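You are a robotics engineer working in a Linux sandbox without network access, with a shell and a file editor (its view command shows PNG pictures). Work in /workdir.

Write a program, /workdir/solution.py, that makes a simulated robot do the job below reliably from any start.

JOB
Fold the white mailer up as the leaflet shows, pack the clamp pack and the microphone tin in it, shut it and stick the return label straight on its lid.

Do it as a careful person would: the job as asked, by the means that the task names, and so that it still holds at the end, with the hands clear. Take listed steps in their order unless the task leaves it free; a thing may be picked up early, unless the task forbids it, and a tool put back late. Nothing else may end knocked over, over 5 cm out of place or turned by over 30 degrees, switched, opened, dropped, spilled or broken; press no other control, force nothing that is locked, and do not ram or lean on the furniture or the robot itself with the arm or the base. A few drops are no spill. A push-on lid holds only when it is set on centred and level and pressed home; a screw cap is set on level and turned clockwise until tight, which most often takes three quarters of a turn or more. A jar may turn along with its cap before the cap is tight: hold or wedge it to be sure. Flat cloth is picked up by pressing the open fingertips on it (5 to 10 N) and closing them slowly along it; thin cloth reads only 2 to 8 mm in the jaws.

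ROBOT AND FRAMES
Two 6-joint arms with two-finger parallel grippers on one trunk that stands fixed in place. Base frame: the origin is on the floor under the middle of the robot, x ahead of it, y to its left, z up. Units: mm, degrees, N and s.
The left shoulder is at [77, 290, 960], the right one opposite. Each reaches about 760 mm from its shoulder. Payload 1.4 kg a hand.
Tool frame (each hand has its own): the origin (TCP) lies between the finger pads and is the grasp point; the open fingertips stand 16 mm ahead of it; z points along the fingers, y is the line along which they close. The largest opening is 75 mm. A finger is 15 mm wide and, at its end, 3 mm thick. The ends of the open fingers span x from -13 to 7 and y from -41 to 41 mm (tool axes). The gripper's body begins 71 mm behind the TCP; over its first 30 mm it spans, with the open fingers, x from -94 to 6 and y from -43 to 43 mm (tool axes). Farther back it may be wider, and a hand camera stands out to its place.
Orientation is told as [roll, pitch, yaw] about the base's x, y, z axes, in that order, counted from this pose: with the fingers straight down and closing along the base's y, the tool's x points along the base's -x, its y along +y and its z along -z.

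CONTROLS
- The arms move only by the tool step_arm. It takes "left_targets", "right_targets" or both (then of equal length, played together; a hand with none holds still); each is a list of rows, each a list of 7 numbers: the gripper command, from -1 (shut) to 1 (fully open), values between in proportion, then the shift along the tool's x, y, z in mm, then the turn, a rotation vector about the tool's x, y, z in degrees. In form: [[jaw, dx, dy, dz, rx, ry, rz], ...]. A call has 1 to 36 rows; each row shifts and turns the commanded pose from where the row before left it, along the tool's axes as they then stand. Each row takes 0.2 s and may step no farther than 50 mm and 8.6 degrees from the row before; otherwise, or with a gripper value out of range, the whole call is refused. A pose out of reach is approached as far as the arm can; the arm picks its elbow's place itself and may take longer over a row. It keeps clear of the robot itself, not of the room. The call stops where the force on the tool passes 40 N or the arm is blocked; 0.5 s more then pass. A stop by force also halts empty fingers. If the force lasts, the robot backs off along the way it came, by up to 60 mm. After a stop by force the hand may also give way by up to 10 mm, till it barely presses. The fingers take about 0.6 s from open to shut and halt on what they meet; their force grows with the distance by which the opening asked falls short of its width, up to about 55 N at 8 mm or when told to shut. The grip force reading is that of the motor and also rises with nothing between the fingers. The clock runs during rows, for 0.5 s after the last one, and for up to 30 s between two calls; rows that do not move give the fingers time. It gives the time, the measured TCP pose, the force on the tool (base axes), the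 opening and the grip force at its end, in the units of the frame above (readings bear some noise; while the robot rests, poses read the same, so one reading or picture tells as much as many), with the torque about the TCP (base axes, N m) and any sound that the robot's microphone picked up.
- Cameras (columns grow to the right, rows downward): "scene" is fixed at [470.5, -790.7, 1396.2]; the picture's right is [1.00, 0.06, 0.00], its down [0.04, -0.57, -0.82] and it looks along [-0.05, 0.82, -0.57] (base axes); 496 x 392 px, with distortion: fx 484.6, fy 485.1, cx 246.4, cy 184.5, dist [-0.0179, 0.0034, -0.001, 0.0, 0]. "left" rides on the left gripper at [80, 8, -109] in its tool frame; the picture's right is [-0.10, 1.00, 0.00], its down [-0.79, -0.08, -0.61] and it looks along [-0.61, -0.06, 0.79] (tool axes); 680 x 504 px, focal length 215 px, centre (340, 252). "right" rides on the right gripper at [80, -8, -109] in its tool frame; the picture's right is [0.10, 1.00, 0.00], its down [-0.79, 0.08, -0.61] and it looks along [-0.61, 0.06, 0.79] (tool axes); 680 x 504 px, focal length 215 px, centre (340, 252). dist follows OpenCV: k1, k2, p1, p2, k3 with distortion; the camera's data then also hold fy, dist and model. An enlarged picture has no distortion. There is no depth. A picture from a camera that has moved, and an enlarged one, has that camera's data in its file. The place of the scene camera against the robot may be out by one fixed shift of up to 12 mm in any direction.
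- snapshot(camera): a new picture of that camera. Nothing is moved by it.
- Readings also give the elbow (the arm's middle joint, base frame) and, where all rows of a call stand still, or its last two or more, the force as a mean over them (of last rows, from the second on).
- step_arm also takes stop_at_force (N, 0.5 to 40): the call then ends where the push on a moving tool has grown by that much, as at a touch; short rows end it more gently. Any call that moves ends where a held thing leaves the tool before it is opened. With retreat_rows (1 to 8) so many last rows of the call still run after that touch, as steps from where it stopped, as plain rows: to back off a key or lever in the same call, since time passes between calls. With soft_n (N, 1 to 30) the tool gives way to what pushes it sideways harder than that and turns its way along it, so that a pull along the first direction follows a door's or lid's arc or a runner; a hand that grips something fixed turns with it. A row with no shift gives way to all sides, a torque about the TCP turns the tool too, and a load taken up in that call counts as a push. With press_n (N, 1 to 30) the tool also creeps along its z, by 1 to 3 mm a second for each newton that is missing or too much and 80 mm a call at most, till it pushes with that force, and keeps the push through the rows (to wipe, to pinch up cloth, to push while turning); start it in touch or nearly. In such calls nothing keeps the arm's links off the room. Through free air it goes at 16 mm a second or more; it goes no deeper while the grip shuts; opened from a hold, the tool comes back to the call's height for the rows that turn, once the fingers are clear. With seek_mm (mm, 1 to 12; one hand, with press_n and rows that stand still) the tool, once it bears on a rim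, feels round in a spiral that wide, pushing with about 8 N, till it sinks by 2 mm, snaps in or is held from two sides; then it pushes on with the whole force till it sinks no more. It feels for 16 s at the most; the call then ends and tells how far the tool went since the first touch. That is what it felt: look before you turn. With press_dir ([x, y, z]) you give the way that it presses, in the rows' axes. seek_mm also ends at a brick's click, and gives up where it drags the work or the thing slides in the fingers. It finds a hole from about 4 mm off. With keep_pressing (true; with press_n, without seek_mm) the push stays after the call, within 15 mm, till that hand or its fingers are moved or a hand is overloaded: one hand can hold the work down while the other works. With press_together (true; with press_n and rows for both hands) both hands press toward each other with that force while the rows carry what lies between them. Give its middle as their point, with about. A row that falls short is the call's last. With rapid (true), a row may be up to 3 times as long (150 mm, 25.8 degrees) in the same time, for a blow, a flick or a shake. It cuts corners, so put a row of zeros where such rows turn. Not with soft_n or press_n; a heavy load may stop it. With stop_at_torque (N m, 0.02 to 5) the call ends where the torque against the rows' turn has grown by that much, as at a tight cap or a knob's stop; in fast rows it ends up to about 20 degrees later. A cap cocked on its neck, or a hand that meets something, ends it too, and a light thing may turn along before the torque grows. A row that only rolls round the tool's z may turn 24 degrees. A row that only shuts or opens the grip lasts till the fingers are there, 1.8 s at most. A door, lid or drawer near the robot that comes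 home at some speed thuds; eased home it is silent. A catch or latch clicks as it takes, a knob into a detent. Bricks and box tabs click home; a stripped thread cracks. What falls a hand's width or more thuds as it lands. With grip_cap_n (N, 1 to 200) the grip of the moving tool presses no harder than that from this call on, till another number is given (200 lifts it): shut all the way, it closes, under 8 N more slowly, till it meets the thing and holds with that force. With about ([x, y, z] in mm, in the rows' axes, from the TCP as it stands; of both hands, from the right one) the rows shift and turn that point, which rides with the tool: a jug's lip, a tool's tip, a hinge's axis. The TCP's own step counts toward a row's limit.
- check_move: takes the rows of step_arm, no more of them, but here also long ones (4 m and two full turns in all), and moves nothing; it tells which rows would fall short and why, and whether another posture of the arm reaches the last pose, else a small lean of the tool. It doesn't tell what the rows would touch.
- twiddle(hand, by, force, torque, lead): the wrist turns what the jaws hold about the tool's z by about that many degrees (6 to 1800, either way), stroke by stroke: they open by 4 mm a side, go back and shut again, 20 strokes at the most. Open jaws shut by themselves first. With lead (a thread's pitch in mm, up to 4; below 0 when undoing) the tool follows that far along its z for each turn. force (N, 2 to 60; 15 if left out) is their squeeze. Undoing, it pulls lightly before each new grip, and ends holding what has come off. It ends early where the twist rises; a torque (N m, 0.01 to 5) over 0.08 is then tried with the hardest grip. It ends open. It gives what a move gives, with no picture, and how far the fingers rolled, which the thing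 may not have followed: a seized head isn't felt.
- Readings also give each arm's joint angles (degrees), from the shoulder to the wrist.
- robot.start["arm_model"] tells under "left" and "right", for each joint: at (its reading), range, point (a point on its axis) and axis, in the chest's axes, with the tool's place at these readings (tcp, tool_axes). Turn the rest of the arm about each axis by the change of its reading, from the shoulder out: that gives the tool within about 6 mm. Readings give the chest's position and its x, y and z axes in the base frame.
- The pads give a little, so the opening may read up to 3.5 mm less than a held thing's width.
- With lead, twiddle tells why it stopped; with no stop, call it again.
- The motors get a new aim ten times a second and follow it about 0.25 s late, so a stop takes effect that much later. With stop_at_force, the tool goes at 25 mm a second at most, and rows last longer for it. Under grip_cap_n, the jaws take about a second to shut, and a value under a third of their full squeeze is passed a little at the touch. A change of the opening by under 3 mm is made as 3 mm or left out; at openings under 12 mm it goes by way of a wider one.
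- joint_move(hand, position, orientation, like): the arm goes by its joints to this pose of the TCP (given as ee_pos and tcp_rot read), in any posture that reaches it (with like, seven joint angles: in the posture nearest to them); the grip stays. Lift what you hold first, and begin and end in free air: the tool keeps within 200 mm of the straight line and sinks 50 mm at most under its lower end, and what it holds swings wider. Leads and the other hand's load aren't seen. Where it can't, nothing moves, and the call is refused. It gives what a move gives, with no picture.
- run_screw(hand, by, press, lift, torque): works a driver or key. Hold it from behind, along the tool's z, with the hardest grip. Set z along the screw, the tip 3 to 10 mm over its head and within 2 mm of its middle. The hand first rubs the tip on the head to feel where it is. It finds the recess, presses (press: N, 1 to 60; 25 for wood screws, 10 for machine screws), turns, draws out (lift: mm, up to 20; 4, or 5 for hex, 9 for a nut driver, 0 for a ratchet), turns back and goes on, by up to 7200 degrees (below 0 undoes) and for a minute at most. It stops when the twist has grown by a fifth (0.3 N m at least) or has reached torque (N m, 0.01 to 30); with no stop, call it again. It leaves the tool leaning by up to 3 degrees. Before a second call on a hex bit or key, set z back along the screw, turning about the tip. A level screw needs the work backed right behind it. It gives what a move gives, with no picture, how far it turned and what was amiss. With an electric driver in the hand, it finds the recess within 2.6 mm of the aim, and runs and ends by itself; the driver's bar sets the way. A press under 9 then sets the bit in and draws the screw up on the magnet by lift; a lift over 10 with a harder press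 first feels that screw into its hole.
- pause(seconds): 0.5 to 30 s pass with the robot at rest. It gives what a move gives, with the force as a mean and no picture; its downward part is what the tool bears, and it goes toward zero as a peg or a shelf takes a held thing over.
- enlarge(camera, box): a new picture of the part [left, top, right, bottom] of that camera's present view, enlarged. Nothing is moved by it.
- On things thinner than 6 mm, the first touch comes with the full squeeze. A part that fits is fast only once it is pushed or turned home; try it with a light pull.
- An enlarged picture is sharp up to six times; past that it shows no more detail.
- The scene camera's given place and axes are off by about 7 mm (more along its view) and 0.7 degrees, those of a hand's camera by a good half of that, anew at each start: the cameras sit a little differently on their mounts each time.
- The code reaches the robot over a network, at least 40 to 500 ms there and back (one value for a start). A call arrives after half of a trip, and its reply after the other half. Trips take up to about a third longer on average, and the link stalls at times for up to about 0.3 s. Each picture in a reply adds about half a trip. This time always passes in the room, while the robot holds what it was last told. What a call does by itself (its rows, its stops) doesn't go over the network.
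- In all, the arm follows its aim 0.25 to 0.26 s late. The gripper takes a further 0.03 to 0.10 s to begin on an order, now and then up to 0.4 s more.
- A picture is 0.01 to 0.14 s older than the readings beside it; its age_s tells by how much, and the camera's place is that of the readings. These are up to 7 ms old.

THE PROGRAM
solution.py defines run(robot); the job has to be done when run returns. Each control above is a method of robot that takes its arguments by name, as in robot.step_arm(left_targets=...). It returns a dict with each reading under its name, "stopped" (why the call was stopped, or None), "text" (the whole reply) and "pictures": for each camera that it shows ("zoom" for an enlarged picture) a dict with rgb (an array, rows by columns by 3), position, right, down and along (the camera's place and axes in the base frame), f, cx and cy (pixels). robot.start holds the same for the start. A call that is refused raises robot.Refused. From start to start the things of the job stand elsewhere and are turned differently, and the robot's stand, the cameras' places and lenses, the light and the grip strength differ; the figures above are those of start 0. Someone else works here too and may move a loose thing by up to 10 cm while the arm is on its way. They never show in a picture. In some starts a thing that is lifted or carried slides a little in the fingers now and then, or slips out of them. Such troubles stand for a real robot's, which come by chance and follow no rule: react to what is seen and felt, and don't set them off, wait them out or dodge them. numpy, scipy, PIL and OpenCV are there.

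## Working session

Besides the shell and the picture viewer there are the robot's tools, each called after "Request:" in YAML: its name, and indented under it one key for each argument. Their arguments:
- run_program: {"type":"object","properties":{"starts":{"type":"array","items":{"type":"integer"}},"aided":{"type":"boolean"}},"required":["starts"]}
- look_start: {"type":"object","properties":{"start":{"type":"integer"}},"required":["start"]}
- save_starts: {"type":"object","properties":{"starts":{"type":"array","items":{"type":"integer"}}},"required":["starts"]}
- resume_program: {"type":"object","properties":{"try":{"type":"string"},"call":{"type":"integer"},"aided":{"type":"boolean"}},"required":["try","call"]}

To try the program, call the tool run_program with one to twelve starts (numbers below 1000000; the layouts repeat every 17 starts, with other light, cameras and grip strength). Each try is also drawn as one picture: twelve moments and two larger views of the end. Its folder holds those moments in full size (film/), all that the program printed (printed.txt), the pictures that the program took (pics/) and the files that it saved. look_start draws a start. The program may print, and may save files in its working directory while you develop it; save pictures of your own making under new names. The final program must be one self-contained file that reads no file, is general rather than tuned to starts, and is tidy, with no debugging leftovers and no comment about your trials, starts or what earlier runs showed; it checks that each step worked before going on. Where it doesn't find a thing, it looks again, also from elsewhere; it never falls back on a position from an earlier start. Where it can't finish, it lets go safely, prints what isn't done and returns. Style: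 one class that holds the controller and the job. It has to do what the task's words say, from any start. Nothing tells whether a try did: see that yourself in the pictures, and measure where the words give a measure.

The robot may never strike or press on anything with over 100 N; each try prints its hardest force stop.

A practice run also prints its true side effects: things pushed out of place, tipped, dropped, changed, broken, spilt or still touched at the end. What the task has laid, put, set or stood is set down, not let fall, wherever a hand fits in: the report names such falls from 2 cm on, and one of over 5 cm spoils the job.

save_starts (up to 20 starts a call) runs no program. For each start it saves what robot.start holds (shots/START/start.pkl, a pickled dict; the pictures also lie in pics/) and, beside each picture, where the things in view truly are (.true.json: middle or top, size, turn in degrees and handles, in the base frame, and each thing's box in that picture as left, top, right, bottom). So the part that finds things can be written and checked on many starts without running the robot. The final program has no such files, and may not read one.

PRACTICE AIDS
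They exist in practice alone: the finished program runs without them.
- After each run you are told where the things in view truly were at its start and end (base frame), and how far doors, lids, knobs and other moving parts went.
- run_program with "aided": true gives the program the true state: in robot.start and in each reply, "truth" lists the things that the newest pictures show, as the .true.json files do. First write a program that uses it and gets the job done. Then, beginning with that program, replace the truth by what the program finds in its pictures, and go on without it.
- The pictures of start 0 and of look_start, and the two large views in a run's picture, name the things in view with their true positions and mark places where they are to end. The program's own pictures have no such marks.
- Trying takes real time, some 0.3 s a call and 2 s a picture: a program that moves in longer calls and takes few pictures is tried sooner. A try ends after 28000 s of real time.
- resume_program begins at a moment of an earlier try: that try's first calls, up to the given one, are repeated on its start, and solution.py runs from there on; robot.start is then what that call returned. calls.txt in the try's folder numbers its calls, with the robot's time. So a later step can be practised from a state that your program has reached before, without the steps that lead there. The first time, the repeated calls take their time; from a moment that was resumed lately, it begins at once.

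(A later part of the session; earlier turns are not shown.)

Request:
run_program:
  starts: [221,222,223,224,225,226,227,228,229]

```text
start 221: the program ran to its end; ended at 1075 s after 682 calls; force stops 0; side effects: none; picture: runs/113_start221/film.png
truly, at the start (base frame, mm): white mailer middle [432.0, -6.0, 741.0], turned -121.0 degrees; clamp pack middle [453.0, 277.0, 752.0], turned -25.0 degrees; white mailer inside top [435.0, -8.0, 743.0], turned -121.0 degrees; microphone tin middle [500.0, 360.0, 752.0], turned -29.0 degrees; return label middle [460.0, -315.0, 815.0], turned -101.0 degrees; white mailer right front ear middle [312.0, -54.0, 741.0], turned to -0.0 degrees (shut 90.0, open 0.0); white mailer right wall top middle [358.0, -130.0, 741.0], turned to -0.0 degrees (shut 90.0, open 0.0); white mailer right inner wall middle [342.0, -156.0, 741.0], turned to -0.0 degrees (shut 90.0, open 0.0); white mailer right outer wall middle [374.0, -102.0, 741.0], turned to -0.0 degrees (shut 90.0, open 0.0); white mailer left front ear middle [417.0, 122.0, 741.0], turned to -0.0 degrees (shut 90.0, open 0.0); white mailer front wall middle [364.0, 35.0, 741.0], turned to 0.0 degrees (shut 90.0, open 0.0); loan tray middle [477.0, 318.0, 744.0], turned -29.0 degrees; white mailer right back ear middle [447.0, -135.0, 741.0], turned to 0.0 degrees (shut 90.0, open 0.0); white mailer left wall top middle [506.0, 117.0, 741.0], turned to -0.0 degrees (shut 90.0, open 0.0); white mailer left outer wall middle [489.0, 90.0, 741.0], turned to -0.0 degrees (shut 90.0, open 0.0); white mailer left inner wall middle [522.0, 144.0, 741.0], turned to -0.0 degrees (shut 90.0, open 0.0)
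truly, at the end (base frame, mm): white mailer middle [380.0, 53.0, 741.0], turned -82.0 degrees; clamp pack middle [377.0, 24.0, 751.0], turned 9.0 degrees; microphone tin middle [367.0, 84.0, 751.0], turned -28.0 degrees; return label middle [385.0, 54.0, 798.0], turned -82.0 degrees; white mailer left wall top middle [369.0, 132.0, 799.0], turned to 83.6 degrees (shut 90.0, open 0.0); white mailer left front ear middle [340.0, 128.0, 769.0], turned to 89.4 degrees (shut 90.0, open 0.0); white mailer left outer wall middle [369.0, 135.0, 770.0], turned to 89.5 degrees (shut 90.0, open 0.0); white mailer left inner wall middle [369.0, 128.0, 772.0], turned to 95.6 degrees (shut 90.0, open 0.0); white mailer left lid wing middle [371.0, 124.0, 776.0], turned to 91.2 degrees (shut 90.0, open 0.0); label feeder middle [500.0, -323.0, 777.0], turned -101.0 degrees; loan tray middle [477.0, 318.0, 744.0], turned -29.0 degrees; white mailer lid middle [380.0, 53.0, 796.0], turned to 91.5 degrees (shut 90.0, open 0.0); white mailer front wall middle [328.0, 46.0, 770.0], turned to 89.3 degrees (shut 90.0, open 0.0); white mailer tuck flap middle [331.0, 46.0, 769.0], turned to 88.1 degrees (shut 90.0, open 0.0); white mailer right wall top middle [390.0, -27.0, 799.0], turned to 77.6 degrees (shut 90.0, open 0.0); white mailer right front ear middle [361.0, -31.0, 769.0], turned to 89.5 degrees (shut 90.0, open 0.0)
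truly, parts that move: white mailer right front ear turns from 90 (shut) to 0 (open) degrees: -0 at the start, -77.3 to 172 on the way, 89.5 at the end; white mailer right wall top turns from 90 (shut) to 0 (open) degrees: -0 at the start, -0 to 99.3 on the way, 77.6 at the end; white mailer right inner wall turns from 90 (shut) to 0 (open) degrees: -0 at the start, -0 to 102.7 on the way, 101.5 at the end; white mailer right outer wall turns from 90 (shut) to 0 (open) degrees: -0 at the start, -0 to 90.5 on the way, 89.6 at the end; white mailer left front ear turns from 90 (shut) to 0 (open) degrees: -0 at the start, -77.3 to 172 on the way, 89.4 at the end; white mailer front wall turns from 90 (shut) to 0 (open) degrees: 0 at the start, 0 to 160.8 on the way, 89.3 at the end; white mailer right back ear turns from 90 (shut) to 0 (open) degrees: 0 at the start, 0 to 168.9 on the way, 89.5 at the end; white mailer left wall top turns from 90 (shut) to 0 (open) degrees: -0 at the start, -0 to 98.8 on the way, 83.6 at the end
A step went wrong and is taken up again: the flap does not go into the mailer

start 222: the program ran to its end; ended at 1200 s after 665 calls; force stops 0; side effects: none; picture: runs/113_start222/film.png
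truly, at the start (base frame, mm): white mailer middle [376.0, 15.0, 741.0], turned -129.0 degrees; clamp pack middle [419.0, 340.0, 752.0], turned 113.0 degrees; white mailer inside top [379.0, 13.0, 743.0], turned -129.0 degrees; microphone tin middle [328.0, 309.0, 752.0], turned 109.0 degrees; return label middle [355.0, -299.0, 815.0], turned -92.0 degrees; white mailer right outer wall middle [305.0, -72.0, 741.0], turned to -0.0 degrees (shut 90.0, open 0.0); white mailer right wall top middle [285.0, -97.0, 741.0], turned to -0.0 degrees (shut 90.0, open 0.0); white mailer right back ear middle [372.0, -114.0, 741.0], turned to 0.0 degrees (shut 90.0, open 0.0); white mailer right inner wall middle [266.0, -121.0, 741.0], turned to -0.0 degrees (shut 90.0, open 0.0); white mailer right front ear middle [250.0, -15.0, 741.0], turned to -0.0 degrees (shut 90.0, open 0.0); white mailer back wall middle [438.0, -35.0, 741.0], turned to -0.0 degrees (shut 90.0, open 0.0); white mailer right lid wing middle [441.0, -157.0, 741.0], turned to 0.0 degrees (shut 90.0, open 0.0); white mailer front wall middle [314.0, 65.0, 741.0], turned to 0.0 degrees (shut 90.0, open 0.0); white mailer lid middle [499.0, -85.0, 741.0], turned to -0.0 degrees (shut 90.0, open 0.0); label feeder middle [395.0, -301.0, 777.0], turned -92.0 degrees; white mailer left back ear middle [501.0, 45.0, 741.0], turned to 0.0 degrees (shut 90.0, open 0.0)
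truly, at the end (base frame, mm): white mailer middle [387.0, 56.0, 741.0], turned -84.0 degrees; clamp pack middle [386.0, 32.0, 751.0], turned 92.0 degrees; white mailer inside top [391.0, 57.0, 743.0], turned -84.0 degrees; microphone tin middle [387.0, 88.0, 751.0], turned 103.0 degrees; return label middle [387.0, 60.0, 798.0], turned -83.0 degrees; label feeder middle [395.0, -301.0, 777.0], turned -92.0 degrees; loan tray middle [373.0, 324.0, 744.0], turned 109.0 degrees; white mailer left wall top middle [378.0, 136.0, 799.0], turned to 81.4 degrees (shut 90.0, open 0.0); white mailer left front ear middle [349.0, 133.0, 769.0], turned to 89.4 degrees (shut 90.0, open 0.0); white mailer left outer wall middle [378.0, 139.0, 770.0], turned to 89.6 degrees (shut 90.0, open 0.0); white mailer left inner wall middle [379.0, 132.0, 772.0], turned to 97.8 degrees (shut 90.0, open 0.0); white mailer left lid wing middle [380.0, 127.0, 776.0], turned to 92.2 degrees (shut 90.0, open 0.0); white mailer lid middle [388.0, 57.0, 796.0], turned to 91.5 degrees (shut 90.0, open 0.0); white mailer right wall top middle [396.0, -23.0, 799.0], turned to 81.1 degrees (shut 90.0, open 0.0); white mailer front wall middle [336.0, 51.0, 770.0], turned to 89.3 degrees (shut 90.0, open 0.0); white mailer tuck flap middle [339.0, 51.0, 769.0], turned to 88.0 degrees (shut 90.0, open 0.0)
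truly, parts that move: white mailer right outer wall turns from 90 (shut) to 0 (open) degrees: -0 at the start, -0 to 90.5 on the way, 89.6 at the end; white mailer right wall top turns from 90 (shut) to 0 (open) degrees: -0 at the start, -0 to 99.2 on the way, 81.1 at the end; white mailer right back ear turns from 90 (shut) to 0 (open) degrees: 0 at the start, 0 to 166.9 on the way, 89.5 at the end; white mailer right inner wall turns from 90 (shut) to 0 (open) degrees: -0 at the start, -0 to 103.7 on the way, 98.1 at the end; white mailer right front ear turns from 90 (shut) to 0 (open) degrees: -0 at the start, -78.9 to 172 on the way, 89.4 at the end; white mailer back wall turns from 90 (shut) to 0 (open) degrees: -0 at the start, -0.5 to 91.4 on the way, 91.2 at the end; white mailer right lid wing turns from 90 (shut) to 0 (open) degrees: 0 at the start, 0 to 172 on the way, 91.7 at the end; white mailer front wall turns from 90 (shut) to 0 (open) degrees: 0 at the start, 0 to 161.6 on the way, 89.3 at the end
A step went wrong and is taken up again: the clamp pack has been moved

start 223: the program ran to its end; ended at 1026 s after 652 calls; force stops 0; side effects: none; picture: runs/113_start223/film.png
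truly, at the start (base frame, mm): white mailer middle [449.0, 70.0, 741.0], turned -39.0 degrees; clamp pack middle [466.0, 389.0, 752.0], turned 70.0 degrees; white mailer inside top [451.0, 73.0, 743.0], turned -39.0 degrees; microphone tin middle [379.0, 428.0, 752.0], turned 66.0 degrees; return label middle [462.0, -249.0, 815.0], turned -74.0 degrees; loan tray middle [423.0, 409.0, 744.0], turned 66.0 degrees; white mailer left back ear middle [419.0, 195.0, 741.0], turned to 0.0 degrees (shut 90.0, open 0.0); white mailer left inner wall middle [313.0, 180.0, 741.0], turned to -0.0 degrees (shut 90.0, open 0.0); white mailer left lid wing middle [477.0, 251.0, 741.0], turned to 0.0 degrees (shut 90.0, open 0.0); white mailer left wall top middle [337.0, 160.0, 741.0], turned to -0.0 degrees (shut 90.0, open 0.0); white mailer left front ear middle [320.0, 73.0, 741.0], turned to -0.0 degrees (shut 90.0, open 0.0); white mailer left outer wall middle [362.0, 140.0, 741.0], turned to -0.0 degrees (shut 90.0, open 0.0); white mailer front wall middle [398.0, 8.0, 741.0], turned to 0.0 degrees (shut 90.0, open 0.0); white mailer lid middle [549.0, 193.0, 741.0], turned to -0.0 degrees (shut 90.0, open 0.0); white mailer back wall middle [499.0, 132.0, 741.0], turned to -0.0 degrees (shut 90.0, open 0.0); white mailer right front ear middle [479.0, -56.0, 741.0], turned to -0.0 degrees (shut 90.0, open 0.0)
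truly, at the end (base frame, mm): white mailer middle [401.0, 38.0, 741.0], turned -87.0 degrees; clamp pack middle [399.0, 7.0, 751.0], turned 1.0 degrees; white mailer inside top [405.0, 38.0, 743.0], turned -87.0 degrees; microphone tin middle [398.0, 63.0, 751.0], turned 45.0 degrees; return label middle [404.0, 36.0, 798.0], turned -87.0 degrees; loan tray middle [424.0, 408.0, 744.0], turned 66.0 degrees; white mailer left wall top middle [397.0, 118.0, 799.0], turned to 81.5 degrees (shut 90.0, open 0.0); white mailer left front ear middle [368.0, 116.0, 769.0], turned to 89.4 degrees (shut 90.0, open 0.0); label feeder middle [502.0, -239.0, 777.0], turned -74.0 degrees; white mailer left outer wall middle [397.0, 121.0, 770.0], turned to 89.6 degrees (shut 90.0, open 0.0); white mailer left inner wall middle [397.0, 114.0, 772.0], turned to 97.7 degrees (shut 90.0, open 0.0); white mailer left lid wing middle [398.0, 109.0, 776.0], turned to 91.4 degrees (shut 90.0, open 0.0); white mailer right wall top middle [405.0, -42.0, 799.0], turned to 83.0 degrees (shut 90.0, open 0.0); white mailer right front ear middle [375.0, -44.0, 769.0], turned to 89.4 degrees (shut 90.0, open 0.0); white mailer lid middle [401.0, 38.0, 796.0], turned to 91.5 degrees (shut 90.0, open 0.0); white mailer front wall middle [349.0, 35.0, 770.0], turned to 89.3 degrees (shut 90.0, open 0.0)
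truly, parts that move: white mailer left back ear turns from 90 (shut) to 0 (open) degrees: 0 at the start, 0 to 172 on the way, 89.5 at the end; white mailer left inner wall turns from 90 (shut) to 0 (open) degrees: -0 at the start, -0 to 100.6 on the way, 97.7 at the end; white mailer left lid wing turns from 90 (shut) to 0 (open) degrees: 0 at the start, 0 to 172 on the way, 91.4 at the end; white mailer left wall top turns from 90 (shut) to 0 (open) degrees: -0 at the start, -0 to 98.4 on the way, 81.5 at the end; white mailer left front ear turns from 90 (shut) to 0 (open) degrees: -0 at the start, -77.8 to 172 on the way, 89.4 at the end; white mailer left outer wall turns from 90 (shut) to 0 (open) degrees: -0 at the start, -0 to 90.6 on the way, 89.6 at the end; white mailer front wall turns from 90 (shut) to 0 (open) degrees: 0 at the start, -0.1 to 160.9 on the way, 89.3 at the end; white mailer lid turns from 90 (shut) to 0 (open) degrees: -0 at the start, -10 to 91.5 on the way, 91.5 at the end

start 224: the program ran to its end; ended at 1025 s after 646 calls; force stops 0; side effects: none; picture: runs/113_start224/film.png
truly, at the start (base frame, mm): white mailer middle [450.0, -71.0, 741.0], turned -73.0 degrees; clamp pack middle [480.0, 301.0, 752.0], turned -139.0 degrees; white mailer inside top [454.0, -70.0, 743.0], turned -73.0 degrees; microphone tin middle [538.0, 224.0, 752.0], turned -143.0 degrees; return label middle [570.0, -364.0, 815.0], turned -103.0 degrees; white mailer front wall middle [374.0, -94.0, 741.0], turned to 0.0 degrees (shut 90.0, open 0.0); white mailer right front ear middle [404.0, -191.0, 741.0], turned to -0.0 degrees (shut 90.0, open 0.0); white mailer left front ear middle [346.0, 5.0, 741.0], turned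 to -0.0 degrees (shut 90.0, open 0.0); white mailer left inner wall middle [401.0, 97.0, 741.0], turned to -0.0 degrees (shut 90.0, open 0.0); white mailer left wall top middle [410.0, 67.0, 741.0], turned to -0.0 degrees (shut 90.0, open 0.0); white mailer right outer wall middle [482.0, -178.0, 741.0], turned to -0.0 degrees (shut 90.0, open 0.0); white mailer left outer wall middle [419.0, 36.0, 741.0], turned to -0.0 degrees (shut 90.0, open 0.0); white mailer right wall top middle [491.0, -209.0, 741.0], turned to -0.0 degrees (shut 90.0, open 0.0); white mailer right inner wall middle [500.0, -239.0, 741.0], turned to -0.0 degrees (shut 90.0, open 0.0); white mailer back wall middle [527.0, -48.0, 741.0], turned to -0.0 degrees (shut 90.0, open 0.0); white mailer left back ear middle [497.0, 50.0, 741.0], turned to 0.0 degrees (shut 90.0, open 0.0)
truly, at the end (base frame, mm): white mailer middle [404.0, 52.0, 741.0], turned -88.0 degrees; clamp pack middle [400.0, 20.0, 751.0], turned -179.0 degrees; white mailer inside top [408.0, 52.0, 743.0], turned -88.0 degrees; microphone tin middle [399.0, 80.0, 751.0], turned -133.0 degrees; return label middle [404.0, 57.0, 798.0], turned -87.0 degrees; white mailer left wall top middle [402.0, 132.0, 799.0], turned to 81.0 degrees (shut 90.0, open 0.0); white mailer left front ear middle [372.0, 131.0, 769.0], turned to 89.4 degrees (shut 90.0, open 0.0); white mailer left outer wall middle [401.0, 135.0, 770.0], turned to 89.6 degrees (shut 90.0, open 0.0); white mailer left inner wall middle [402.0, 128.0, 772.0], turned to 98.2 degrees (shut 90.0, open 0.0); white mailer left lid wing middle [403.0, 123.0, 776.0], turned to 91.3 degrees (shut 90.0, open 0.0); loan tray middle [509.0, 262.0, 744.0], turned -143.0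 degrees; white mailer front wall middle [353.0, 50.0, 770.0], turned to 89.3 degrees (shut 90.0, open 0.0); white mailer lid middle [405.0, 52.0, 796.0], turned to 91.5 degrees (shut 90.0, open 0.0); white mailer tuck flap middle [356.0, 50.0, 769.0], turned to 88.0 degrees (shut 90.0, open 0.0); white mailer right wall top middle [407.0, -28.0, 799.0], turned to 81.3 degrees (shut 90.0, open 0.0); white mailer right front ear middle [378.0, -29.0, 769.0], turned to 89.4 degrees (shut 90.0, open 0.0)
truly, parts that move: white mailer front wall turns from 90 (shut) to 0 (open) degrees: 0 at the start, 0 to 160.7 on the way, 89.3 at the end; white mailer right front ear turns from 90 (shut) to 0 (open) degrees: -0 at the start, -77 to 172 on the way, 89.4 at the end; white mailer left front ear turns from 90 (shut) to 0 (open) degrees: -0 at the start, -77 to 172 on the way, 89.4 at the end; white mailer left inner wall turns from 90 (shut) to 0 (open) degrees: -0 at the start, -0 to 101.5 on the way, 98.2 at the end; white mailer left wall top turns from 90 (shut) to 0 (open) degrees: -0 at the start, -0 to 98.9 on the way, 81 at the end; white mailer right outer wall turns from 90 (shut) to 0 (open) degrees: -0 at the start, -0 to 90.4 on the way, 89.6 at the end; white mailer left outer wall turns from 90 (shut) to 0 (open) degrees: -0 at the start, -0 to 90.5 on the way, 89.6 at the end; white mailer right wall top turns from 90 (shut) to 0 (open) degrees: -0 at the start, -0 to 99.2 on the way, 81.3 at the end

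start 225: the program ran to its end; ended at 1146 s after 684 calls; force stops 0; side effects: none; picture: runs/113_start225/film.png
truly, at the start (base frame, mm): white mailer middle [419.0, -56.0, 741.0], turned -113.0 degrees; clamp pack middle [552.0, 277.0, 752.0], turned -140.0 degrees; white mailer inside top [423.0, -58.0, 743.0], turned -113.0 degrees; microphone tin middle [608.0, 199.0, 752.0], turned -144.0 degrees; return label middle [565.0, -445.0, 815.0], turned -76.0 degrees; white mailer right wall top middle [362.0, -188.0, 741.0], turned to -0.0 degrees (shut 90.0, open 0.0); white mailer right inner wall middle [350.0, -217.0, 741.0], turned to -0.0 degrees (shut 90.0, open 0.0); white mailer right outer wall middle [375.0, -159.0, 741.0], turned to -0.0 degrees (shut 90.0, open 0.0); white mailer right front ear middle [306.0, -119.0, 741.0], turned to -0.0 degrees (shut 90.0, open 0.0); white mailer right back ear middle [451.0, -181.0, 741.0], turned to 0.0 degrees (shut 90.0, open 0.0); white mailer front wall middle [346.0, -25.0, 741.0], turned to 0.0 degrees (shut 90.0, open 0.0); white mailer back wall middle [493.0, -88.0, 741.0], turned to -0.0 degrees (shut 90.0, open 0.0); white mailer right lid wing middle [528.0, -204.0, 741.0], turned to 0.0 degrees (shut 90.0, open 0.0); white mailer lid middle [564.0, -119.0, 741.0], turned to -0.0 degrees (shut 90.0, open 0.0); white mailer left front ear middle [387.0, 69.0, 741.0], turned to -0.0 degrees (shut 90.0, open 0.0); white mailer left outer wall middle [463.0, 47.0, 741.0], turned to -0.0 degrees (shut 90.0, open 0.0)
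truly, at the end (base frame, mm): white mailer middle [392.0, 37.0, 741.0], turned -91.0 degrees; clamp pack middle [394.0, 8.0, 751.0], turned 180.0 degrees; microphone tin middle [391.0, 67.0, 751.0], turned -135.0 degrees; return label middle [391.0, 40.0, 798.0], turned -91.0 degrees; white mailer left wall top middle [394.0, 117.0, 799.0], turned to 81.3 degrees (shut 90.0, open 0.0); white mailer left front ear middle [364.0, 118.0, 769.0], turned to 89.4 degrees (shut 90.0, open 0.0); white mailer left outer wall middle [394.0, 120.0, 770.0], turned to 89.6 degrees (shut 90.0, open 0.0); white mailer left inner wall middle [394.0, 113.0, 772.0], turned to 97.9 degrees (shut 90.0, open 0.0); white mailer left lid wing middle [394.0, 108.0, 776.0], turned to 91.3 degrees (shut 90.0, open 0.0); white mailer front wall middle [340.0, 38.0, 770.0], turned to 89.3 degrees (shut 90.0, open 0.0); white mailer lid middle [392.0, 37.0, 796.0], turned to 91.5 degrees (shut 90.0, open 0.0); white mailer tuck flap middle [343.0, 38.0, 769.0], turned to 88.1 degrees (shut 90.0, open 0.0); white mailer right wall top middle [390.0, -43.0, 799.0], turned to 81.6 degrees (shut 90.0, open 0.0); white mailer right front ear middle [361.0, -43.0, 769.0], turned to 89.4 degrees (shut 90.0, open 0.0); white mailer right outer wall middle [390.0, -47.0, 770.0], turned to 89.6 degrees (shut 90.0, open 0.0); white mailer right inner wall middle [390.0, -39.0, 772.0], turned to 97.6 degrees (shut 90.0, open 0.0)
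truly, parts that move: white mailer right wall top turns from 90 (shut) to 0 (open) degrees: -0 at the start, -0 to 99.2 on the way, 81.6 at the end; white mailer right inner wall turns from 90 (shut) to 0 (open) degrees: -0 at the start, -0 to 105.7 on the way, 97.6 at the end; white mailer right outer wall turns from 90 (shut) to 0 (open) degrees: -0 at the start, -0 to 90.4 on the way, 89.6 at the end; white mailer right front ear turns from 90 (shut) to 0 (open) degrees: -0 at the start, -77.5 to 172 on the way, 89.4 at the end; white mailer right back ear turns from 90 (shut) to 0 (open) degrees: 0 at the start, 0 to 172 on the way, 89.5 at the end; white mailer front wall turns from 90 (shut) to 0 (open) degrees: 0 at the start, 0 to 160.8 on the way, 89.3 at the end; white mailer back wall turns from 90 (shut) to 0 (open) degrees: -0 at the start, -0.1 to 91.3 on the way, 91.2 at the end; white mailer right lid wing turns from 90 (shut) to 0 (open) degrees: 0 at the start, -0.2 to 172 on the way, 91.5 at the end
A step went wrong and is taken up again: the clamp pack has slipped out of the fingers

start 226: the program ran to its end; ended at 1013 s after 650 calls; force stops 0; side effects: none; picture: runs/113_start226/film.png
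truly, at the start (base frame, mm): white mailer middle [481.0, -60.0, 741.0], turned -90.0 degrees; clamp pack middle [450.0, 314.0, 752.0], turned -139.0 degrees; white mailer inside top [485.0, -60.0, 743.0], turned -90.0 degrees; microphone tin middle [507.0, 237.0, 752.0], turned -143.0 degrees; return label middle [531.0, -323.0, 815.0], turned -118.0 degrees; white mailer right front ear middle [403.0, -162.0, 741.0], turned to -0.0 degrees (shut 90.0, open 0.0); white mailer front wall middle [402.0, -60.0, 741.0], turned to 0.0 degrees (shut 90.0, open 0.0); white mailer right outer wall middle [482.0, -172.0, 741.0], turned to -0.0 degrees (shut 90.0, open 0.0); white mailer right wall top middle [482.0, -204.0, 741.0], turned to -0.0 degrees (shut 90.0, open 0.0); white mailer right inner wall middle [482.0, -235.0, 741.0], turned to -0.0 degrees (shut 90.0, open 0.0); white mailer left front ear middle [403.0, 42.0, 741.0], turned to -0.0 degrees (shut 90.0, open 0.0); white mailer left inner wall middle [481.0, 115.0, 741.0], turned to -0.0 degrees (shut 90.0, open 0.0); white mailer left wall top middle [481.0, 84.0, 741.0], turned to -0.0 degrees (shut 90.0, open 0.0); white mailer left outer wall middle [481.0, 52.0, 741.0], turned to -0.0 degrees (shut 90.0, open 0.0); white mailer right back ear middle [560.0, -162.0, 741.0], turned to 0.0 degrees (shut 90.0, open 0.0); white mailer back wall middle [562.0, -60.0, 741.0], turned to -0.0 degrees (shut 90.0, open 0.0)
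truly, at the end (base frame, mm): white mailer middle [387.0, 60.0, 741.0], turned -83.0 degrees; clamp pack middle [384.0, 29.0, 751.0], turned -172.0 degrees; white mailer inside top [391.0, 60.0, 743.0], turned -83.0 degrees; microphone tin middle [377.0, 89.0, 751.0], turned -128.0 degrees; return label middle [392.0, 58.0, 798.0], turned -82.0 degrees; white mailer left wall top middle [376.0, 139.0, 799.0], turned to 81.2 degrees (shut 90.0, open 0.0); white mailer left front ear middle [347.0, 135.0, 769.0], turned to 89.4 degrees (shut 90.0, open 0.0); white mailer left outer wall middle [376.0, 143.0, 770.0], turned to 89.6 degrees (shut 90.0, open 0.0); white mailer left inner wall middle [377.0, 136.0, 772.0], turned to 98.0 degrees (shut 90.0, open 0.0); white mailer left lid wing middle [378.0, 131.0, 776.0], turned to 90.1 degrees (shut 90.0, open 0.0); loan tray middle [478.0, 276.0, 744.0], turned -143.0 degrees; white mailer lid middle [387.0, 60.0, 796.0], turned to 91.5 degrees (shut 90.0, open 0.0); white mailer front wall middle [335.0, 53.0, 770.0], turned to 89.3 degrees (shut 90.0, open 0.0); white mailer tuck flap middle [338.0, 53.0, 769.0], turned to 88.1 degrees (shut 90.0, open 0.0); label feeder middle [567.0, -341.0, 777.0], turned -118.0 degrees; white mailer right wall top middle [397.0, -20.0, 799.0], turned to 82.5 degrees (shut 90.0, open 0.0)
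truly, parts that move: white mailer right front ear turns from 90 (shut) to 0 (open) degrees: -0 at the start, -76.4 to 172 on the way, 89.4 at the end; white mailer front wall turns from 90 (shut) to 0 (open) degrees: 0 at the start, 0 to 160.5 on the way, 89.3 at the end; white mailer right outer wall turns from 90 (shut) to 0 (open) degrees: -0 at the start, -0 to 90.5 on the way, 89.6 at the end; white mailer right wall top turns from 90 (shut) to 0 (open) degrees: -0 at the start, -0 to 99.3 on the way, 82.5 at the end; white mailer right inner wall turns from 90 (shut) to 0 (open) degrees: -0 at the start, -0 to 100.4 on the way, 96.7 at the end; white mailer left front ear turns from 90 (shut) to 0 (open) degrees: -0 at the start, -76.4 to 172 on the way, 89.4 at the end; white mailer left inner wall turns from 90 (shut) to 0 (open) degrees: -0 at the start, -0 to 106.8 on the way, 98 at the end; white mailer left wall top turns from 90 (shut) to 0 (open) degrees: -0 at the start, -0 to 98.8 on the way, 81.2 at the end

start 227: the program ran to its end; ended at 1061 s after 653 calls; force stops 0; side effects: none; picture: runs/113_start227/film.png
truly, at the start (base frame, mm): white mailer middle [460.0, -26.0, 741.0], turned -54.0 degrees; clamp pack middle [410.0, 256.0, 752.0], turned 87.0 degrees; white mailer inside top [463.0, -24.0, 743.0], turned -54.0 degrees; microphone tin middle [315.0, 268.0, 752.0], turned 83.0 degrees; return label middle [437.0, -373.0, 815.0], turned -83.0 degrees; white mailer left inner wall middle [357.0, 116.0, 741.0], turned to -0.0 degrees (shut 90.0, open 0.0); white mailer left wall top middle [375.0, 91.0, 741.0], turned to -0.0 degrees (shut 90.0, open 0.0); white mailer left outer wall middle [394.0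, 65.0, 741.0], turned to -0.0 degrees (shut 90.0, open 0.0); loan tray middle [362.0, 262.0, 744.0], turned 83.0 degrees; white mailer left front ear middle [336.0, 11.0, 741.0], turned to -0.0 degrees (shut 90.0, open 0.0); white mailer left back ear middle [463.0, 103.0, 741.0], turned to 0.0 degrees (shut 90.0, open 0.0); white mailer front wall middle [395.0, -73.0, 741.0], turned to 0.0 degrees (shut 90.0, open 0.0); white mailer right front ear middle [456.0, -155.0, 741.0], turned to -0.0 degrees (shut 90.0, open 0.0); white mailer left lid wing middle [534.0, 142.0, 741.0], turned to 0.0 degrees (shut 90.0, open 0.0); white mailer back wall middle [525.0, 21.0, 741.0], turned to -0.0 degrees (shut 90.0, open 0.0); white mailer right outer wall middle [525.0, -117.0, 741.0], turned to -0.0 degrees (shut 90.0, open 0.0)
truly, at the end (base frame, mm): white mailer middle [407.0, 29.0, 741.0], turned -90.0 degrees; clamp pack middle [405.0, 5.0, 751.0], turned 85.0 degrees; white mailer inside top [411.0, 29.0, 743.0], turned -90.0 degrees; microphone tin middle [408.0, 59.0, 751.0], turned 50.0 degrees; return label middle [410.0, 28.0, 798.0], turned -90.0 degrees; loan tray middle [362.0, 262.0, 744.0], turned 83.0 degrees; label feeder middle [477.0, -369.0, 777.0], turned -83.0 degrees; white mailer left wall top middle [407.0, 109.0, 799.0], turned to 80.5 degrees (shut 90.0, open 0.0); white mailer left front ear middle [378.0, 109.0, 769.0], turned to 89.4 degrees (shut 90.0, open 0.0); white mailer left outer wall middle [407.0, 112.0, 770.0], turned to 89.6 degrees (shut 90.0, open 0.0); white mailer left inner wall middle [407.0, 105.0, 772.0], turned to 98.7 degrees (shut 90.0, open 0.0); white mailer left lid wing middle [408.0, 101.0, 776.0], turned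 to 90.9 degrees (shut 90.0, open 0.0); white mailer right wall top middle [407.0, -51.0, 799.0], turned to 82.5 degrees (shut 90.0, open 0.0); white mailer right front ear middle [378.0, -51.0, 769.0], turned to 89.4 degrees (shut 90.0, open 0.0); white mailer front wall middle [355.0, 29.0, 770.0], turned to 89.3 degrees (shut 90.0, open 0.0); white mailer lid middle [408.0, 29.0, 796.0], turned to 91.5 degrees (shut 90.0, open 0.0)
truly, parts that move: white mailer left inner wall turns from 90 (shut) to 0 (open) degrees: -0 at the start, -0 to 109.1 on the way, 98.7 at the end; white mailer left wall top turns from 90 (shut) to 0 (open) degrees: -0 at the start, -0 to 98.8 on the way, 80.5 at the end; white mailer left outer wall turns from 90 (shut) to 0 (open) degrees: -0 at the start, -0.2 to 90.4 on the way, 89.6 at the end; white mailer left front ear turns from 90 (shut) to 0 (open) degrees: -0 at the start, -77.5 to 172 on the way, 89.4 at the end; white mailer left back ear turns from 90 (shut) to 0 (open) degrees: 0 at the start, 0 to 172 on the way, 89.5 at the end; white mailer front wall turns from 90 (shut) to 0 (open) degrees: 0 at the start, 0 to 160.8 on the way, 89.3 at the end; white mailer right front ear turns from 90 (shut) to 0 (open) degrees: -0 at the start, -77.5 to 172 on the way, 89.4 at the end; white mailer left lid wing turns from 90 (shut) to 0 (open) degrees: 0 at the start, 0 to 172 on the way, 90.9 at the end

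start 228: the program ran to its end; ended at 1245 s after 663 calls; force stops 0; side effects: none; picture: runs/113_start228/film.png
truly, at the start (base frame, mm): white mailer middle [364.0, 59.0, 741.0], turned -119.0 degrees; clamp pack middle [411.0, 339.0, 752.0], turned -88.0 degrees; white mailer inside top [368.0, 57.0, 743.0], turned -119.0 degrees; microphone tin middle [507.0, 335.0, 752.0], turned -92.0 degrees; return label middle [431.0, -322.0, 815.0], turned -88.0 degrees; white mailer right wall top middle [295.0, -67.0, 741.0], turned to -0.0 degrees (shut 90.0, open 0.0); white mailer right outer wall middle [310.0, -39.0, 741.0], turned to -0.0 degrees (shut 90.0, open 0.0); white mailer right inner wall middle [280.0, -94.0, 741.0], turned to -0.0 degrees (shut 90.0, open 0.0); white mailer right front ear middle [246.0, 7.0, 741.0], turned to -0.0 degrees (shut 90.0, open 0.0); white mailer right back ear middle [384.0, -69.0, 741.0], turned to 0.0 degrees (shut 90.0, open 0.0); white mailer front wall middle [295.0, 97.0, 741.0], turned to 0.0 degrees (shut 90.0, open 0.0); white mailer back wall middle [435.0, 20.0, 741.0], turned to -0.0 degrees (shut 90.0, open 0.0); white mailer right lid wing middle [458.0, -100.0, 741.0], turned to 0.0 degrees (shut 90.0, open 0.0); white mailer lid middle [503.0, -18.0, 741.0], turned to -0.0 degrees (shut 90.0, open 0.0); white mailer left front ear middle [345.0, 186.0, 741.0], turned to -0.0 degrees (shut 90.0, open 0.0); white mailer left outer wall middle [419.0, 156.0, 741.0], turned to -0.0 degrees (shut 90.0, open 0.0)
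truly, at the end (base frame, mm): white mailer middle [389.0, 48.0, 741.0], turned -86.0 degrees; clamp pack middle [385.0, 24.0, 751.0], turned -90.0 degrees; microphone tin middle [385.0, 74.0, 760.0], turned -90.0 degrees; return label middle [390.0, 49.0, 798.0], turned -86.0 degrees; white mailer left wall top middle [383.0, 128.0, 799.0], turned to 82.3 degrees (shut 90.0, open 0.0); label feeder middle [471.0, -321.0, 777.0], turned -88.0 degrees; white mailer left front ear middle [354.0, 126.0, 769.0], turned to 89.4 degrees (shut 90.0, open 0.0); white mailer left outer wall middle [383.0, 131.0, 770.0], turned to 89.6 degrees (shut 90.0, open 0.0); loan tray middle [459.0, 337.0, 744.0], turned -92.0 degrees; white mailer left inner wall middle [383.0, 124.0, 772.0], turned to 96.9 degrees (shut 90.0, open 0.0); white mailer left lid wing middle [385.0, 119.0, 776.0], turned to 91.5 degrees (shut 90.0, open 0.0); white mailer lid middle [390.0, 48.0, 796.0], turned to 91.5 degrees (shut 90.0, open 0.0); white mailer front wall middle [337.0, 44.0, 770.0], turned to 89.3 degrees (shut 90.0, open 0.0); white mailer tuck flap middle [340.0, 44.0, 769.0], turned to 88.0 degrees (shut 90.0, open 0.0); white mailer right wall top middle [395.0, -32.0, 799.0], turned to 82.2 degrees (shut 90.0, open 0.0); white mailer right front ear middle [366.0, -34.0, 769.0], turned to 89.4 degrees (shut 90.0, open 0.0)
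truly, parts that move: white mailer right wall top turns from 90 (shut) to 0 (open) degrees: -0 at the start, -0 to 99.2 on the way, 82.2 at the end; white mailer right outer wall turns from 90 (shut) to 0 (open) degrees: -0 at the start, -0 to 90.5 on the way, 89.6 at the end; white mailer right inner wall turns from 90 (shut) to 0 (open) degrees: -0 at the start, -0 to 100.6 on the way, 97 at the end; white mailer right front ear turns from 90 (shut) to 0 (open) degrees: -0 at the start, -78.6 to 172 on the way, 89.4 at the end; white mailer right back ear turns from 90 (shut) to 0 (open) degrees: 0 at the start, 0 to 168.9 on the way, 89.5 at the end; white mailer front wall turns from 90 (shut) to 0 (open) degrees: 0 at the start, 0 to 161.1 on the way, 89.3 at the end; white mailer back wall turns from 90 (shut) to 0 (open) degrees: -0 at the start, -0.1 to 91.4 on the way, 91.2 at the end; white mailer right lid wing turns from 90 (shut) to 0 (open) degrees: 0 at the start, -0.3 to 172 on the way, 92.2 at the end

start 229: the program ran to its end; ended at 1125 s after 668 calls; force stops 0; side effects: none; picture: runs/113_start229/film.png
truly, at the start (base frame, mm): white mailer middle [306.0, 10.0, 741.0], turned -85.0 degrees; clamp pack middle [387.0, 331.0, 752.0], turned -139.0 degrees; white mailer inside top [310.0, 10.0, 743.0], turned -85.0 degrees; microphone tin middle [444.0, 253.0, 752.0], turned -143.0 degrees; return label middle [311.0, -373.0, 815.0], turned -111.0 degrees; white mailer left inner wall middle [290.0, 184.0, 741.0], turned to -0.0 degrees (shut 90.0, open 0.0); white mailer left wall top middle [293.0, 153.0, 741.0], turned to -0.0 degrees (shut 90.0, open 0.0); white mailer left back ear middle [375.0, 119.0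, 741.0], turned to 0.0 degrees (shut 90.0, open 0.0); white mailer left outer wall middle [296.0, 121.0, 741.0], turned to -0.0 degrees (shut 90.0, open 0.0); loan tray middle [416.0, 292.0, 744.0], turned -143.0 degrees; white mailer left lid wing middle [456.0, 116.0, 741.0], turned to 0.0 degrees (shut 90.0, open 0.0); white mailer right front ear middle [237.0, -99.0, 741.0], turned to -0.0 degrees (shut 90.0, open 0.0); white mailer right outer wall middle [316.0, -102.0, 741.0], turned to -0.0 degrees (shut 90.0, open 0.0); white mailer left front ear middle [218.0, 105.0, 741.0], turned to -0.0 degrees (shut 90.0, open 0.0); white mailer front wall middle [226.0, 3.0, 741.0], turned to 0.0 degrees (shut 90.0, open 0.0); white mailer right wall top middle [319.0, -134.0, 741.0], turned to -0.0 degrees (shut 90.0, open 0.0)
truly, at the end (base frame, mm): white mailer middle [408.0, 45.0, 741.0], turned -88.0 degrees; clamp pack middle [406.0, 15.0, 751.0], turned -176.0 degrees; white mailer inside top [412.0, 45.0, 743.0], turned -88.0 degrees; microphone tin middle [403.0, 75.0, 751.0], turned -134.0 degrees; return label middle [414.0, 40.0, 798.0], turned -88.0 degrees; label feeder middle [349.0, -388.0, 777.0], turned -111.0 degrees; loan tray middle [416.0, 292.0, 744.0], turned -143.0 degrees; white mailer left wall top middle [405.0, 125.0, 799.0], turned to 81.3 degrees (shut 90.0, open 0.0); white mailer left front ear middle [376.0, 124.0, 769.0], turned to 89.4 degrees (shut 90.0, open 0.0); white mailer left outer wall middle [405.0, 129.0, 770.0], turned to 89.6 degrees (shut 90.0, open 0.0); white mailer left inner wall middle [405.0, 122.0, 772.0], turned to 97.9 degrees (shut 90.0, open 0.0); white mailer left lid wing middle [406.0, 116.0, 776.0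], turned to 93.1 degrees (shut 90.0, open 0.0); white mailer lid middle [409.0, 45.0, 796.0], turned to 91.5 degrees (shut 90.0, open 0.0); white mailer front wall middle [356.0, 43.0, 770.0], turned to 89.3 degrees (shut 90.0, open 0.0); white mailer tuck flap middle [359.0, 43.0, 769.0], turned to 88.0 degrees (shut 90.0, open 0.0); white mailer right wall top middle [411.0, -35.0, 799.0], turned to 81.9 degrees (shut 90.0, open 0.0)
truly, parts that move: white mailer left inner wall turns from 90 (shut) to 0 (open) degrees: -0 at the start, -0 to 106.5 on the way, 97.9 at the end; white mailer left wall top turns from 90 (shut) to 0 (open) degrees: -0 at the start, -0 to 99.1 on the way, 81.3 at the end; white mailer left back ear turns from 90 (shut) to 0 (open) degrees: 0 at the start, 0 to 171.4 on the way, 89.5 at the end; white mailer left outer wall turns from 90 (shut) to 0 (open) degrees: -0 at the start, -0.1 to 90.5 on the way, 89.6 at the end; white mailer left lid wing turns from 90 (shut) to 0 (open) degrees: 0 at the start, 0 to 172 on the way, 93.1 at the end; white mailer right front ear turns from 90 (shut) to 0 (open) degrees: -0 at the start, -77.8 to 172 on the way, 89.4 at the end; white mailer right outer wall turns from 90 (shut) to 0 (open) degrees: -0 at the start, -0 to 90.5 on the way, 89.6 at the end; white mailer left front ear turns from 90 (shut) to 0 (open) degrees: -0 at the start, -77.8 to 172 on the way, 89.4 at the end
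```

```bash
cd /workdir; ls runs/113_start228 runs/113_start228/film; ls runs/113_start228/pics | wc -l; cat runs/113_start228/printed.txt; for d in runs/11[12]_*; do echo $d $(grep -E "picked|set |packed" $d/lines.txt | cut -c1-75 | tr '\n' '|'); done | cut -c1-520
```

```text
runs/113_start228:
calls.txt
film
film.png
pics
printed.txt
solution.py

runs/113_start228/film:
00_0s.png
01_38s.png
02_93s.png
03_133s.png
04_185s.png
05_297s.png
06_411s.png
07_628s.png
08_737s.png
09_866s.png
10_1070s.png
11_1245s.png
316
runs/111_start205 398 picked L(59,279,8) d(-2,-1,-4) r(0,0,0) F(-0,-0,2) w56 RFe=90 LBe=89 RB|403 set L(-5,-32,10) d(1,1,-3) r(0,-0,0) F(-1,1,5) w56 F=90 B=89 LFe=90 RFe| packed clamp pack 0.75 [ -7.1 -16.1 20. ]|418 picked L(-23,266,7) d(-0,-0,-2) r(0,0,0) F(1,1,0) w47 LFe=90 RFe=90 RBe|423 set L(1,23,22) d(-6,4,-15) r(1,1,-0) F(-4,4,11) w47 F=90 B=89 LFe=90 RF| packed microphone tin 0.66 [ 7.4 19. 20. ]|
runs/111_start209 404 picked L(92,250,8) d(-2,1,-4) r(-0,0,-0) F(-0,0,2) w39 RFe=89 LBe=89 RB| packed clamp pack 0.23 [-20.5 18.5 20. ]|426 picked L(86,249,7) d(-2,0,-2) r(0,0,0) F(-2,0,1) w39 RFe=89 LBe=89 RBe=|431 set L(-5,-31,6) d(2,-1,1) r(-0,-0,0) F(-1,2,4) w39 F=89 B=89 LFe=90 RFe| packed clamp pack 0.73 [ -5.2 -28.4 20. ]|446 picked L(142,171,8) d(-1,0,-4) r(0,0,0) F(1,-0,1) w48 RFe=89 LBe=89 Lo=|451 set L(-8,28,6) d(3,-2,1) r(-0,-1,0) F(-2,1,4) w48 F=89 B=89 LFe=90 RFe=| packed microphone tin 0.80 [-7.5 18.
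runs/111_start212 421 picked L(-7,298,8) d(-1,1,-2) r(0,0,0) F(-1,0,0) w39 LFe=89 RFe=90 LBe=|426 set L(-8,-30,8) d(4,1,-1) r(0,-1,0) F(-0,1,4) w39 F=89 B=89 LFe=89 RFe=| packed clamp pack 0.76 [ -7.7 -25.4 20. ]|443 picked L(48,222,7) d(-2,-0,-3) r(0,0,0) F(-1,0,2) w47 LFe=89 LBe=89 Lo=|447 set L(-9,29,7) d(3,-1,0) r(0,-1,0) F(0,0,5) w47 F=89 B=89 LFe=89 RFe=90| packed microphone tin 0.82 [-4.8 23.9 20. ]|
runs/111_start213 406 picked L(83,320,6) d(-1,0,-3) r(-0,0,0) F(-2,-1,1) w39 RFe=89 RBe=89 Ro|411 set L(-5,-30,8) d(2,0,-1) r(0,-0,0) F(-1,1,4) w39 F=89 B=89 LFe=90 RFe=| packed clamp pack 0.67 [ -6. -24. 20.]|426 picked L(118,227,7) d(-2,1,-4) r(0,0,-0) F(-0,0,2) w48 RFe=89 LBe=90 RB|430 set L(-8,28,8) d(2,-0,-1) r(0,-0,0) F(-0,2,4) w48 F=89 B=89 LFe=90 RFe=| packed microphone tin 0.82 [-4.9 22.4 20. ]|
runs/111_start215 416 picked L(-95,267,8) d(-0,-0,-1) r(-0,-0,0) F(1,0,0) w39 LFe=90 RFe=89 R|422 set L(-6,-31,10) d(1,0,-3) r(0,-0,-0) F(0,1,4) w39 F=90 B=89 LFe=90 RFe| packed clamp pack 0.76 [ -6.6 -22.3 20. ]|437 picked L(-11,315,7) d(-1,-0,-1) r(-0,0,-0) F(-0,-0,0) w48 RFe=89 RBe=89|442 set L(-7,28,8) d(3,-1,-1) r(0,-1,0) F(-2,2,5) w48 F=90 B=89 LFe=90 RFe=| packed microphone tin 0.85 [-2.8 22.5 20. ]|
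runs/111_start216 392 picked L(57,302,7) d(-2,-1,-4) r(0,0,-0) F(-0,1,1) w39 RFe=90 LBe=89 RB|396 set L(-8,-29,8) d(2,-0,-1) r(0,-1,0) F(0,0,5) w39 F=90 B=89 lid=-1 LFe=| packed clamp pack 0.75 [-10.6 -19.4 20. ]|411 picked L(-25,360,8) d(-3,0,-2) r(-0,0,0) F(0,0,2) w47 F=90 lid=-1 RFe=9|416 set L(-6,27,8) d(3,1,-1) r(0,-1,0) F(-3,1,5) w47 F=90 B=89 lid=-1 LFe=9| packed microphone tin 0.85 [-4.6 18. 20. ]|
runs/111_start217 402 picked L(117,245,8) d(-2,-0,-5) r(0,0,0) F(-1,1,1) w55 RFe=90 LBe=89 RB|407 set L(-5,-31,9) d(1,1,-2) r(0,-0,0) F(-1,3,5) w55 F=90 B=89 LFe=90 RFe=| packed clamp pack 0.76 [ -5.9 -16.1 20. ]|422 picked L(38,259,8) d(-2,0,-1) r(-0,0,-0) F(-2,-0,2) w48 RFe=89 LBe=89 R|429 set L(1,20,20) d(-6,8,-13) r(2,2,0) F(-1,1,11) w48 F=90 B=89 LFe=89 RFe| packed microphone tin 0.61 [ 4.8 20.7 20. ]|
runs/111_start220 506 picked L(-43,384,8) d(-0,-2,-2) r(-0,0,-0) F(1,0,0) w39 lid=1 RFe=90 RB|511 set L(-7,-28,7) d(1,-1,0) r(-0,-0,0) F(-2,1,5) w39 F=90 B=89 lid=1 LFe=| packed clamp pack 0.72 [-10.1 -25.1 20. ]|539 picked L(-83,303,8) d(-0,-2,-2) r(-0,0,0) F(0,0,1) w47 lid=1 LFe=90 RFe|544 set L(-8,29,7) d(2,-1,0) r(0,-1,0) F(0,0,4) w47 F=90 B=89 lid=1 LFe=90 | packed microphone tin 0.85 [-9.9 21.3 20. ]|
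runs/112_start204 398 picked L(84,227,8) d(-3,0,-4) r(-0,1,0) F(0,-0,1) w39 RFe=90 LBe=90 Lo=|402 set L(-8,-28,8) d(2,-1,-1) r(-0,-0,0) F(-1,0,4) w39 F=90 B=89 LFe=90 RF| packed clamp pack 0.72 [-10. -26.7 20. ]|417 picked L(135,311,7) d(-3,1,-5) r(-0,1,0) F(-0,0,2) w47 RFe=90 RBe=89 Ro|422 set L(-8,29,7) d(3,-2,0) r(-0,-1,0) F(-0,1,5) w47 F=90 B=89 LFe=90 RFe=| packed microphone tin 0.84 [-8.6 19.7 20. ]|
runs/112_start206 410 picked L(90,347,7) d(-2,-0,-3) r(0,0,0) F(-2,0,1) w39 F=89 lid=-1 RFe=9|415 set L(-6,-30,8) d(3,-1,-1) r(0,-0,0) F(-2,1,5) w39 F=89 B=89 lid=-1 LFe| packed clamp pack 0.74 [-11.5 -20.5 20. ]|431 picked L(6,388,8) d(2,-0,-1) r(0,-0,0) F(-1,-1,2) w48 F=89 lid=-1 RFe=8|436 set L(-6,27,8) d(2,-1,-1) r(0,-0,0) F(-2,2,6) w48 F=89 B=89 lid=-1 LFe=| packed microphone tin 0.82 [-2.2 19.6 20. ]|
runs/112_start207 399 picked L(95,250,7) d(-1,-1,-3) r(0,0,-0) F(-2,1,1) w40 RFe=90 LBe=89 RB|403 set L(-7,-29,7) d(1,-0,-0) r(0,-1,0) F(1,-2,5) w40 F=90 B=89 LFe=89 RFe| packed clamp pack 0.72 [ -8. -20.8 20. ]|419 picked L(150,171,8) d(-1,-1,-3) r(0,0,0) F(-1,0,0) w48 RFe=90 LBe=89 Lo|423 set L(-8,28,7) d(2,0,0) r(-0,-1,0) F(-2,3,4) w48 F=90 B=89 LFe=89 RFe=9| packed microphone tin 0.81 [-5.9 22.5 20. ]|
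runs/112_start208 405 picked L(167,245,7) d(-3,0,-6) r(0,1,0) F(-2,1,1) w39 RFe=90 LBe=89 RBe|410 set L(-7,-30,8) d(1,-1,-1) r(-0,-0,0) F(-0,1,4) w39 F=89 B=89 LFe=89 RF| packed clamp pack 0.72 [ -9.3 -20.9 20. ]|427 picked L(222,168,6) d(-2,-1,-5) r(0,0,-0) F(-3,1,1) w48 RFe=90 LBe=89 R|432 set L(-7,27,6) d(4,-1,1) r(-0,-1,0) F(-0,0,3) w48 F=89 B=89 LFe=89 RFe=| packed microphone tin 0.83 [-3.3 24. 20. ]|
runs/112_start210 396 picked L(16,227,8) d(-2,-0,-3) r(0,0,-0) F(-0,1,0) w55 LFe=90 RFe=90 LB|401 set L(-8,-30,8) d(2,-1,-1) r(-0,-0,0) F(-1,2,5) w55 F=90 B=89 LFe=90 RF| packed clamp pack 0.73 [ -8.3 -14.6 20. ]|423 picked L(-64,250,8) d(-1,0,-0) r(0,0,0) F(-1,-0,1) w48 LFe=90 RFe=89 RB|429 set L(2,19,21) d(-6,7,-14) r(2,2,0) F(-3,1,10) w48 F=90 B=89 LFe=90 LBe| packed microphone tin 0.60 [ 2.7 22.4 20. ]|
runs/112_start211 398 picked L(44,297,6) d(-1,-0,-2) r(-0,0,-0) F(-1,0,0) w55 RFe=90 LBe=89 R|402 set L(-9,-28,7) d(3,-1,-0) r(-0,-1,0) F(-3,3,4) w55 F=90 B=89 LFe=90 RF| packed clamp pack 0.77 [ -8.6 -17.5 20. ]| packed microphone tin 0.26 [-12.1 -26.3 20. ]|433 picked L(78,284,8) d(-1,2,-3) r(0,0,0) F(-1,-1,2) w47 RFe=90 LBe=89 RBe|437 set L(0,21,21) d(-6,7,-14) r(1,2,0) F(-2,2,11) w47 F=90 B=89 LFe=90 RFe| packed microphone tin 0.68 [ 5.7 17.7 20. ]|
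runs/112_start214 472 picked L(82,181,9) d(-1,-1,-3) r(1,0,-0) F(-1,1,2) w39 LFe=89 LBe=89 Lo|477 set L(-7,-31,9) d(1,-0,-2) r(1,-0,-0) F(-2,2,4) w39 F=90 B=89 lid=-1 LF| packed clamp pack 0.71 [ -9.5 -25.3 20. ]|492 picked L(91,278,8) d(-1,2,-1) r(1,0,-0) F(-0,-0,1) w47 RFe=90 LBe=89 RB|497 set L(-7,27,7) d(2,0,0) r(1,-1,-0) F(0,-0,4) w47 F=90 B=89 lid=-1 LFe=8| packed microphone tin 0.83 [-7.4 18. 20. ]|
runs/112_start218 402 picked L(58,224,9) d(-2,-0,-4) r(-0,0,-0) F(-0,1,1) w39 LFe=90 LBe=89 L|406 set L(-7,-29,9) d(1,0,-2) r(-0,-0,0) F(-1,1,6) w39 F=89 B=89 LFe=90 RFe| packed clamp pack 0.74 [ -7.3 -26.7 20. ]|423 picked L(115,306,8) d(-3,-0,-5) r(0,1,-0) F(-1,-0,1) w47 RFe=90 LBe=89 |427 set L(-7,28,7) d(1,0,-0) r(0,-0,0) F(-0,1,6) w47 F=89 B=89 LFe=90 RFe=9| packed microphone tin 0.84 [-8.5 24.2 20. ]|
runs/112_start219 409 picked L(48,253,8) d(-2,-1,-3) r(0,0,-0) F(-1,1,2) w39 LFe=89 LBe=89 Lo|414 set L(-6,-29,9) d(1,-2,-2) r(0,-0,0) F(-1,2,5) w39 F=90 B=89 LFe=89 RFe| packed clamp pack 0.74 [ -9.3 -20.9 20. ]|430 picked L(104,172,8) d(-0,-1,-3) r(0,0,0) F(-2,1,-0) w47 B=89 LFe=89 LBe|435 set L(-4,25,8) d(1,-1,-1) r(0,-0,0) F(-1,0,5) w47 F=90 B=89 LFe=89 RFe=| packed microphone tin 0.85 [-3. 19.5 20. ]|
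```

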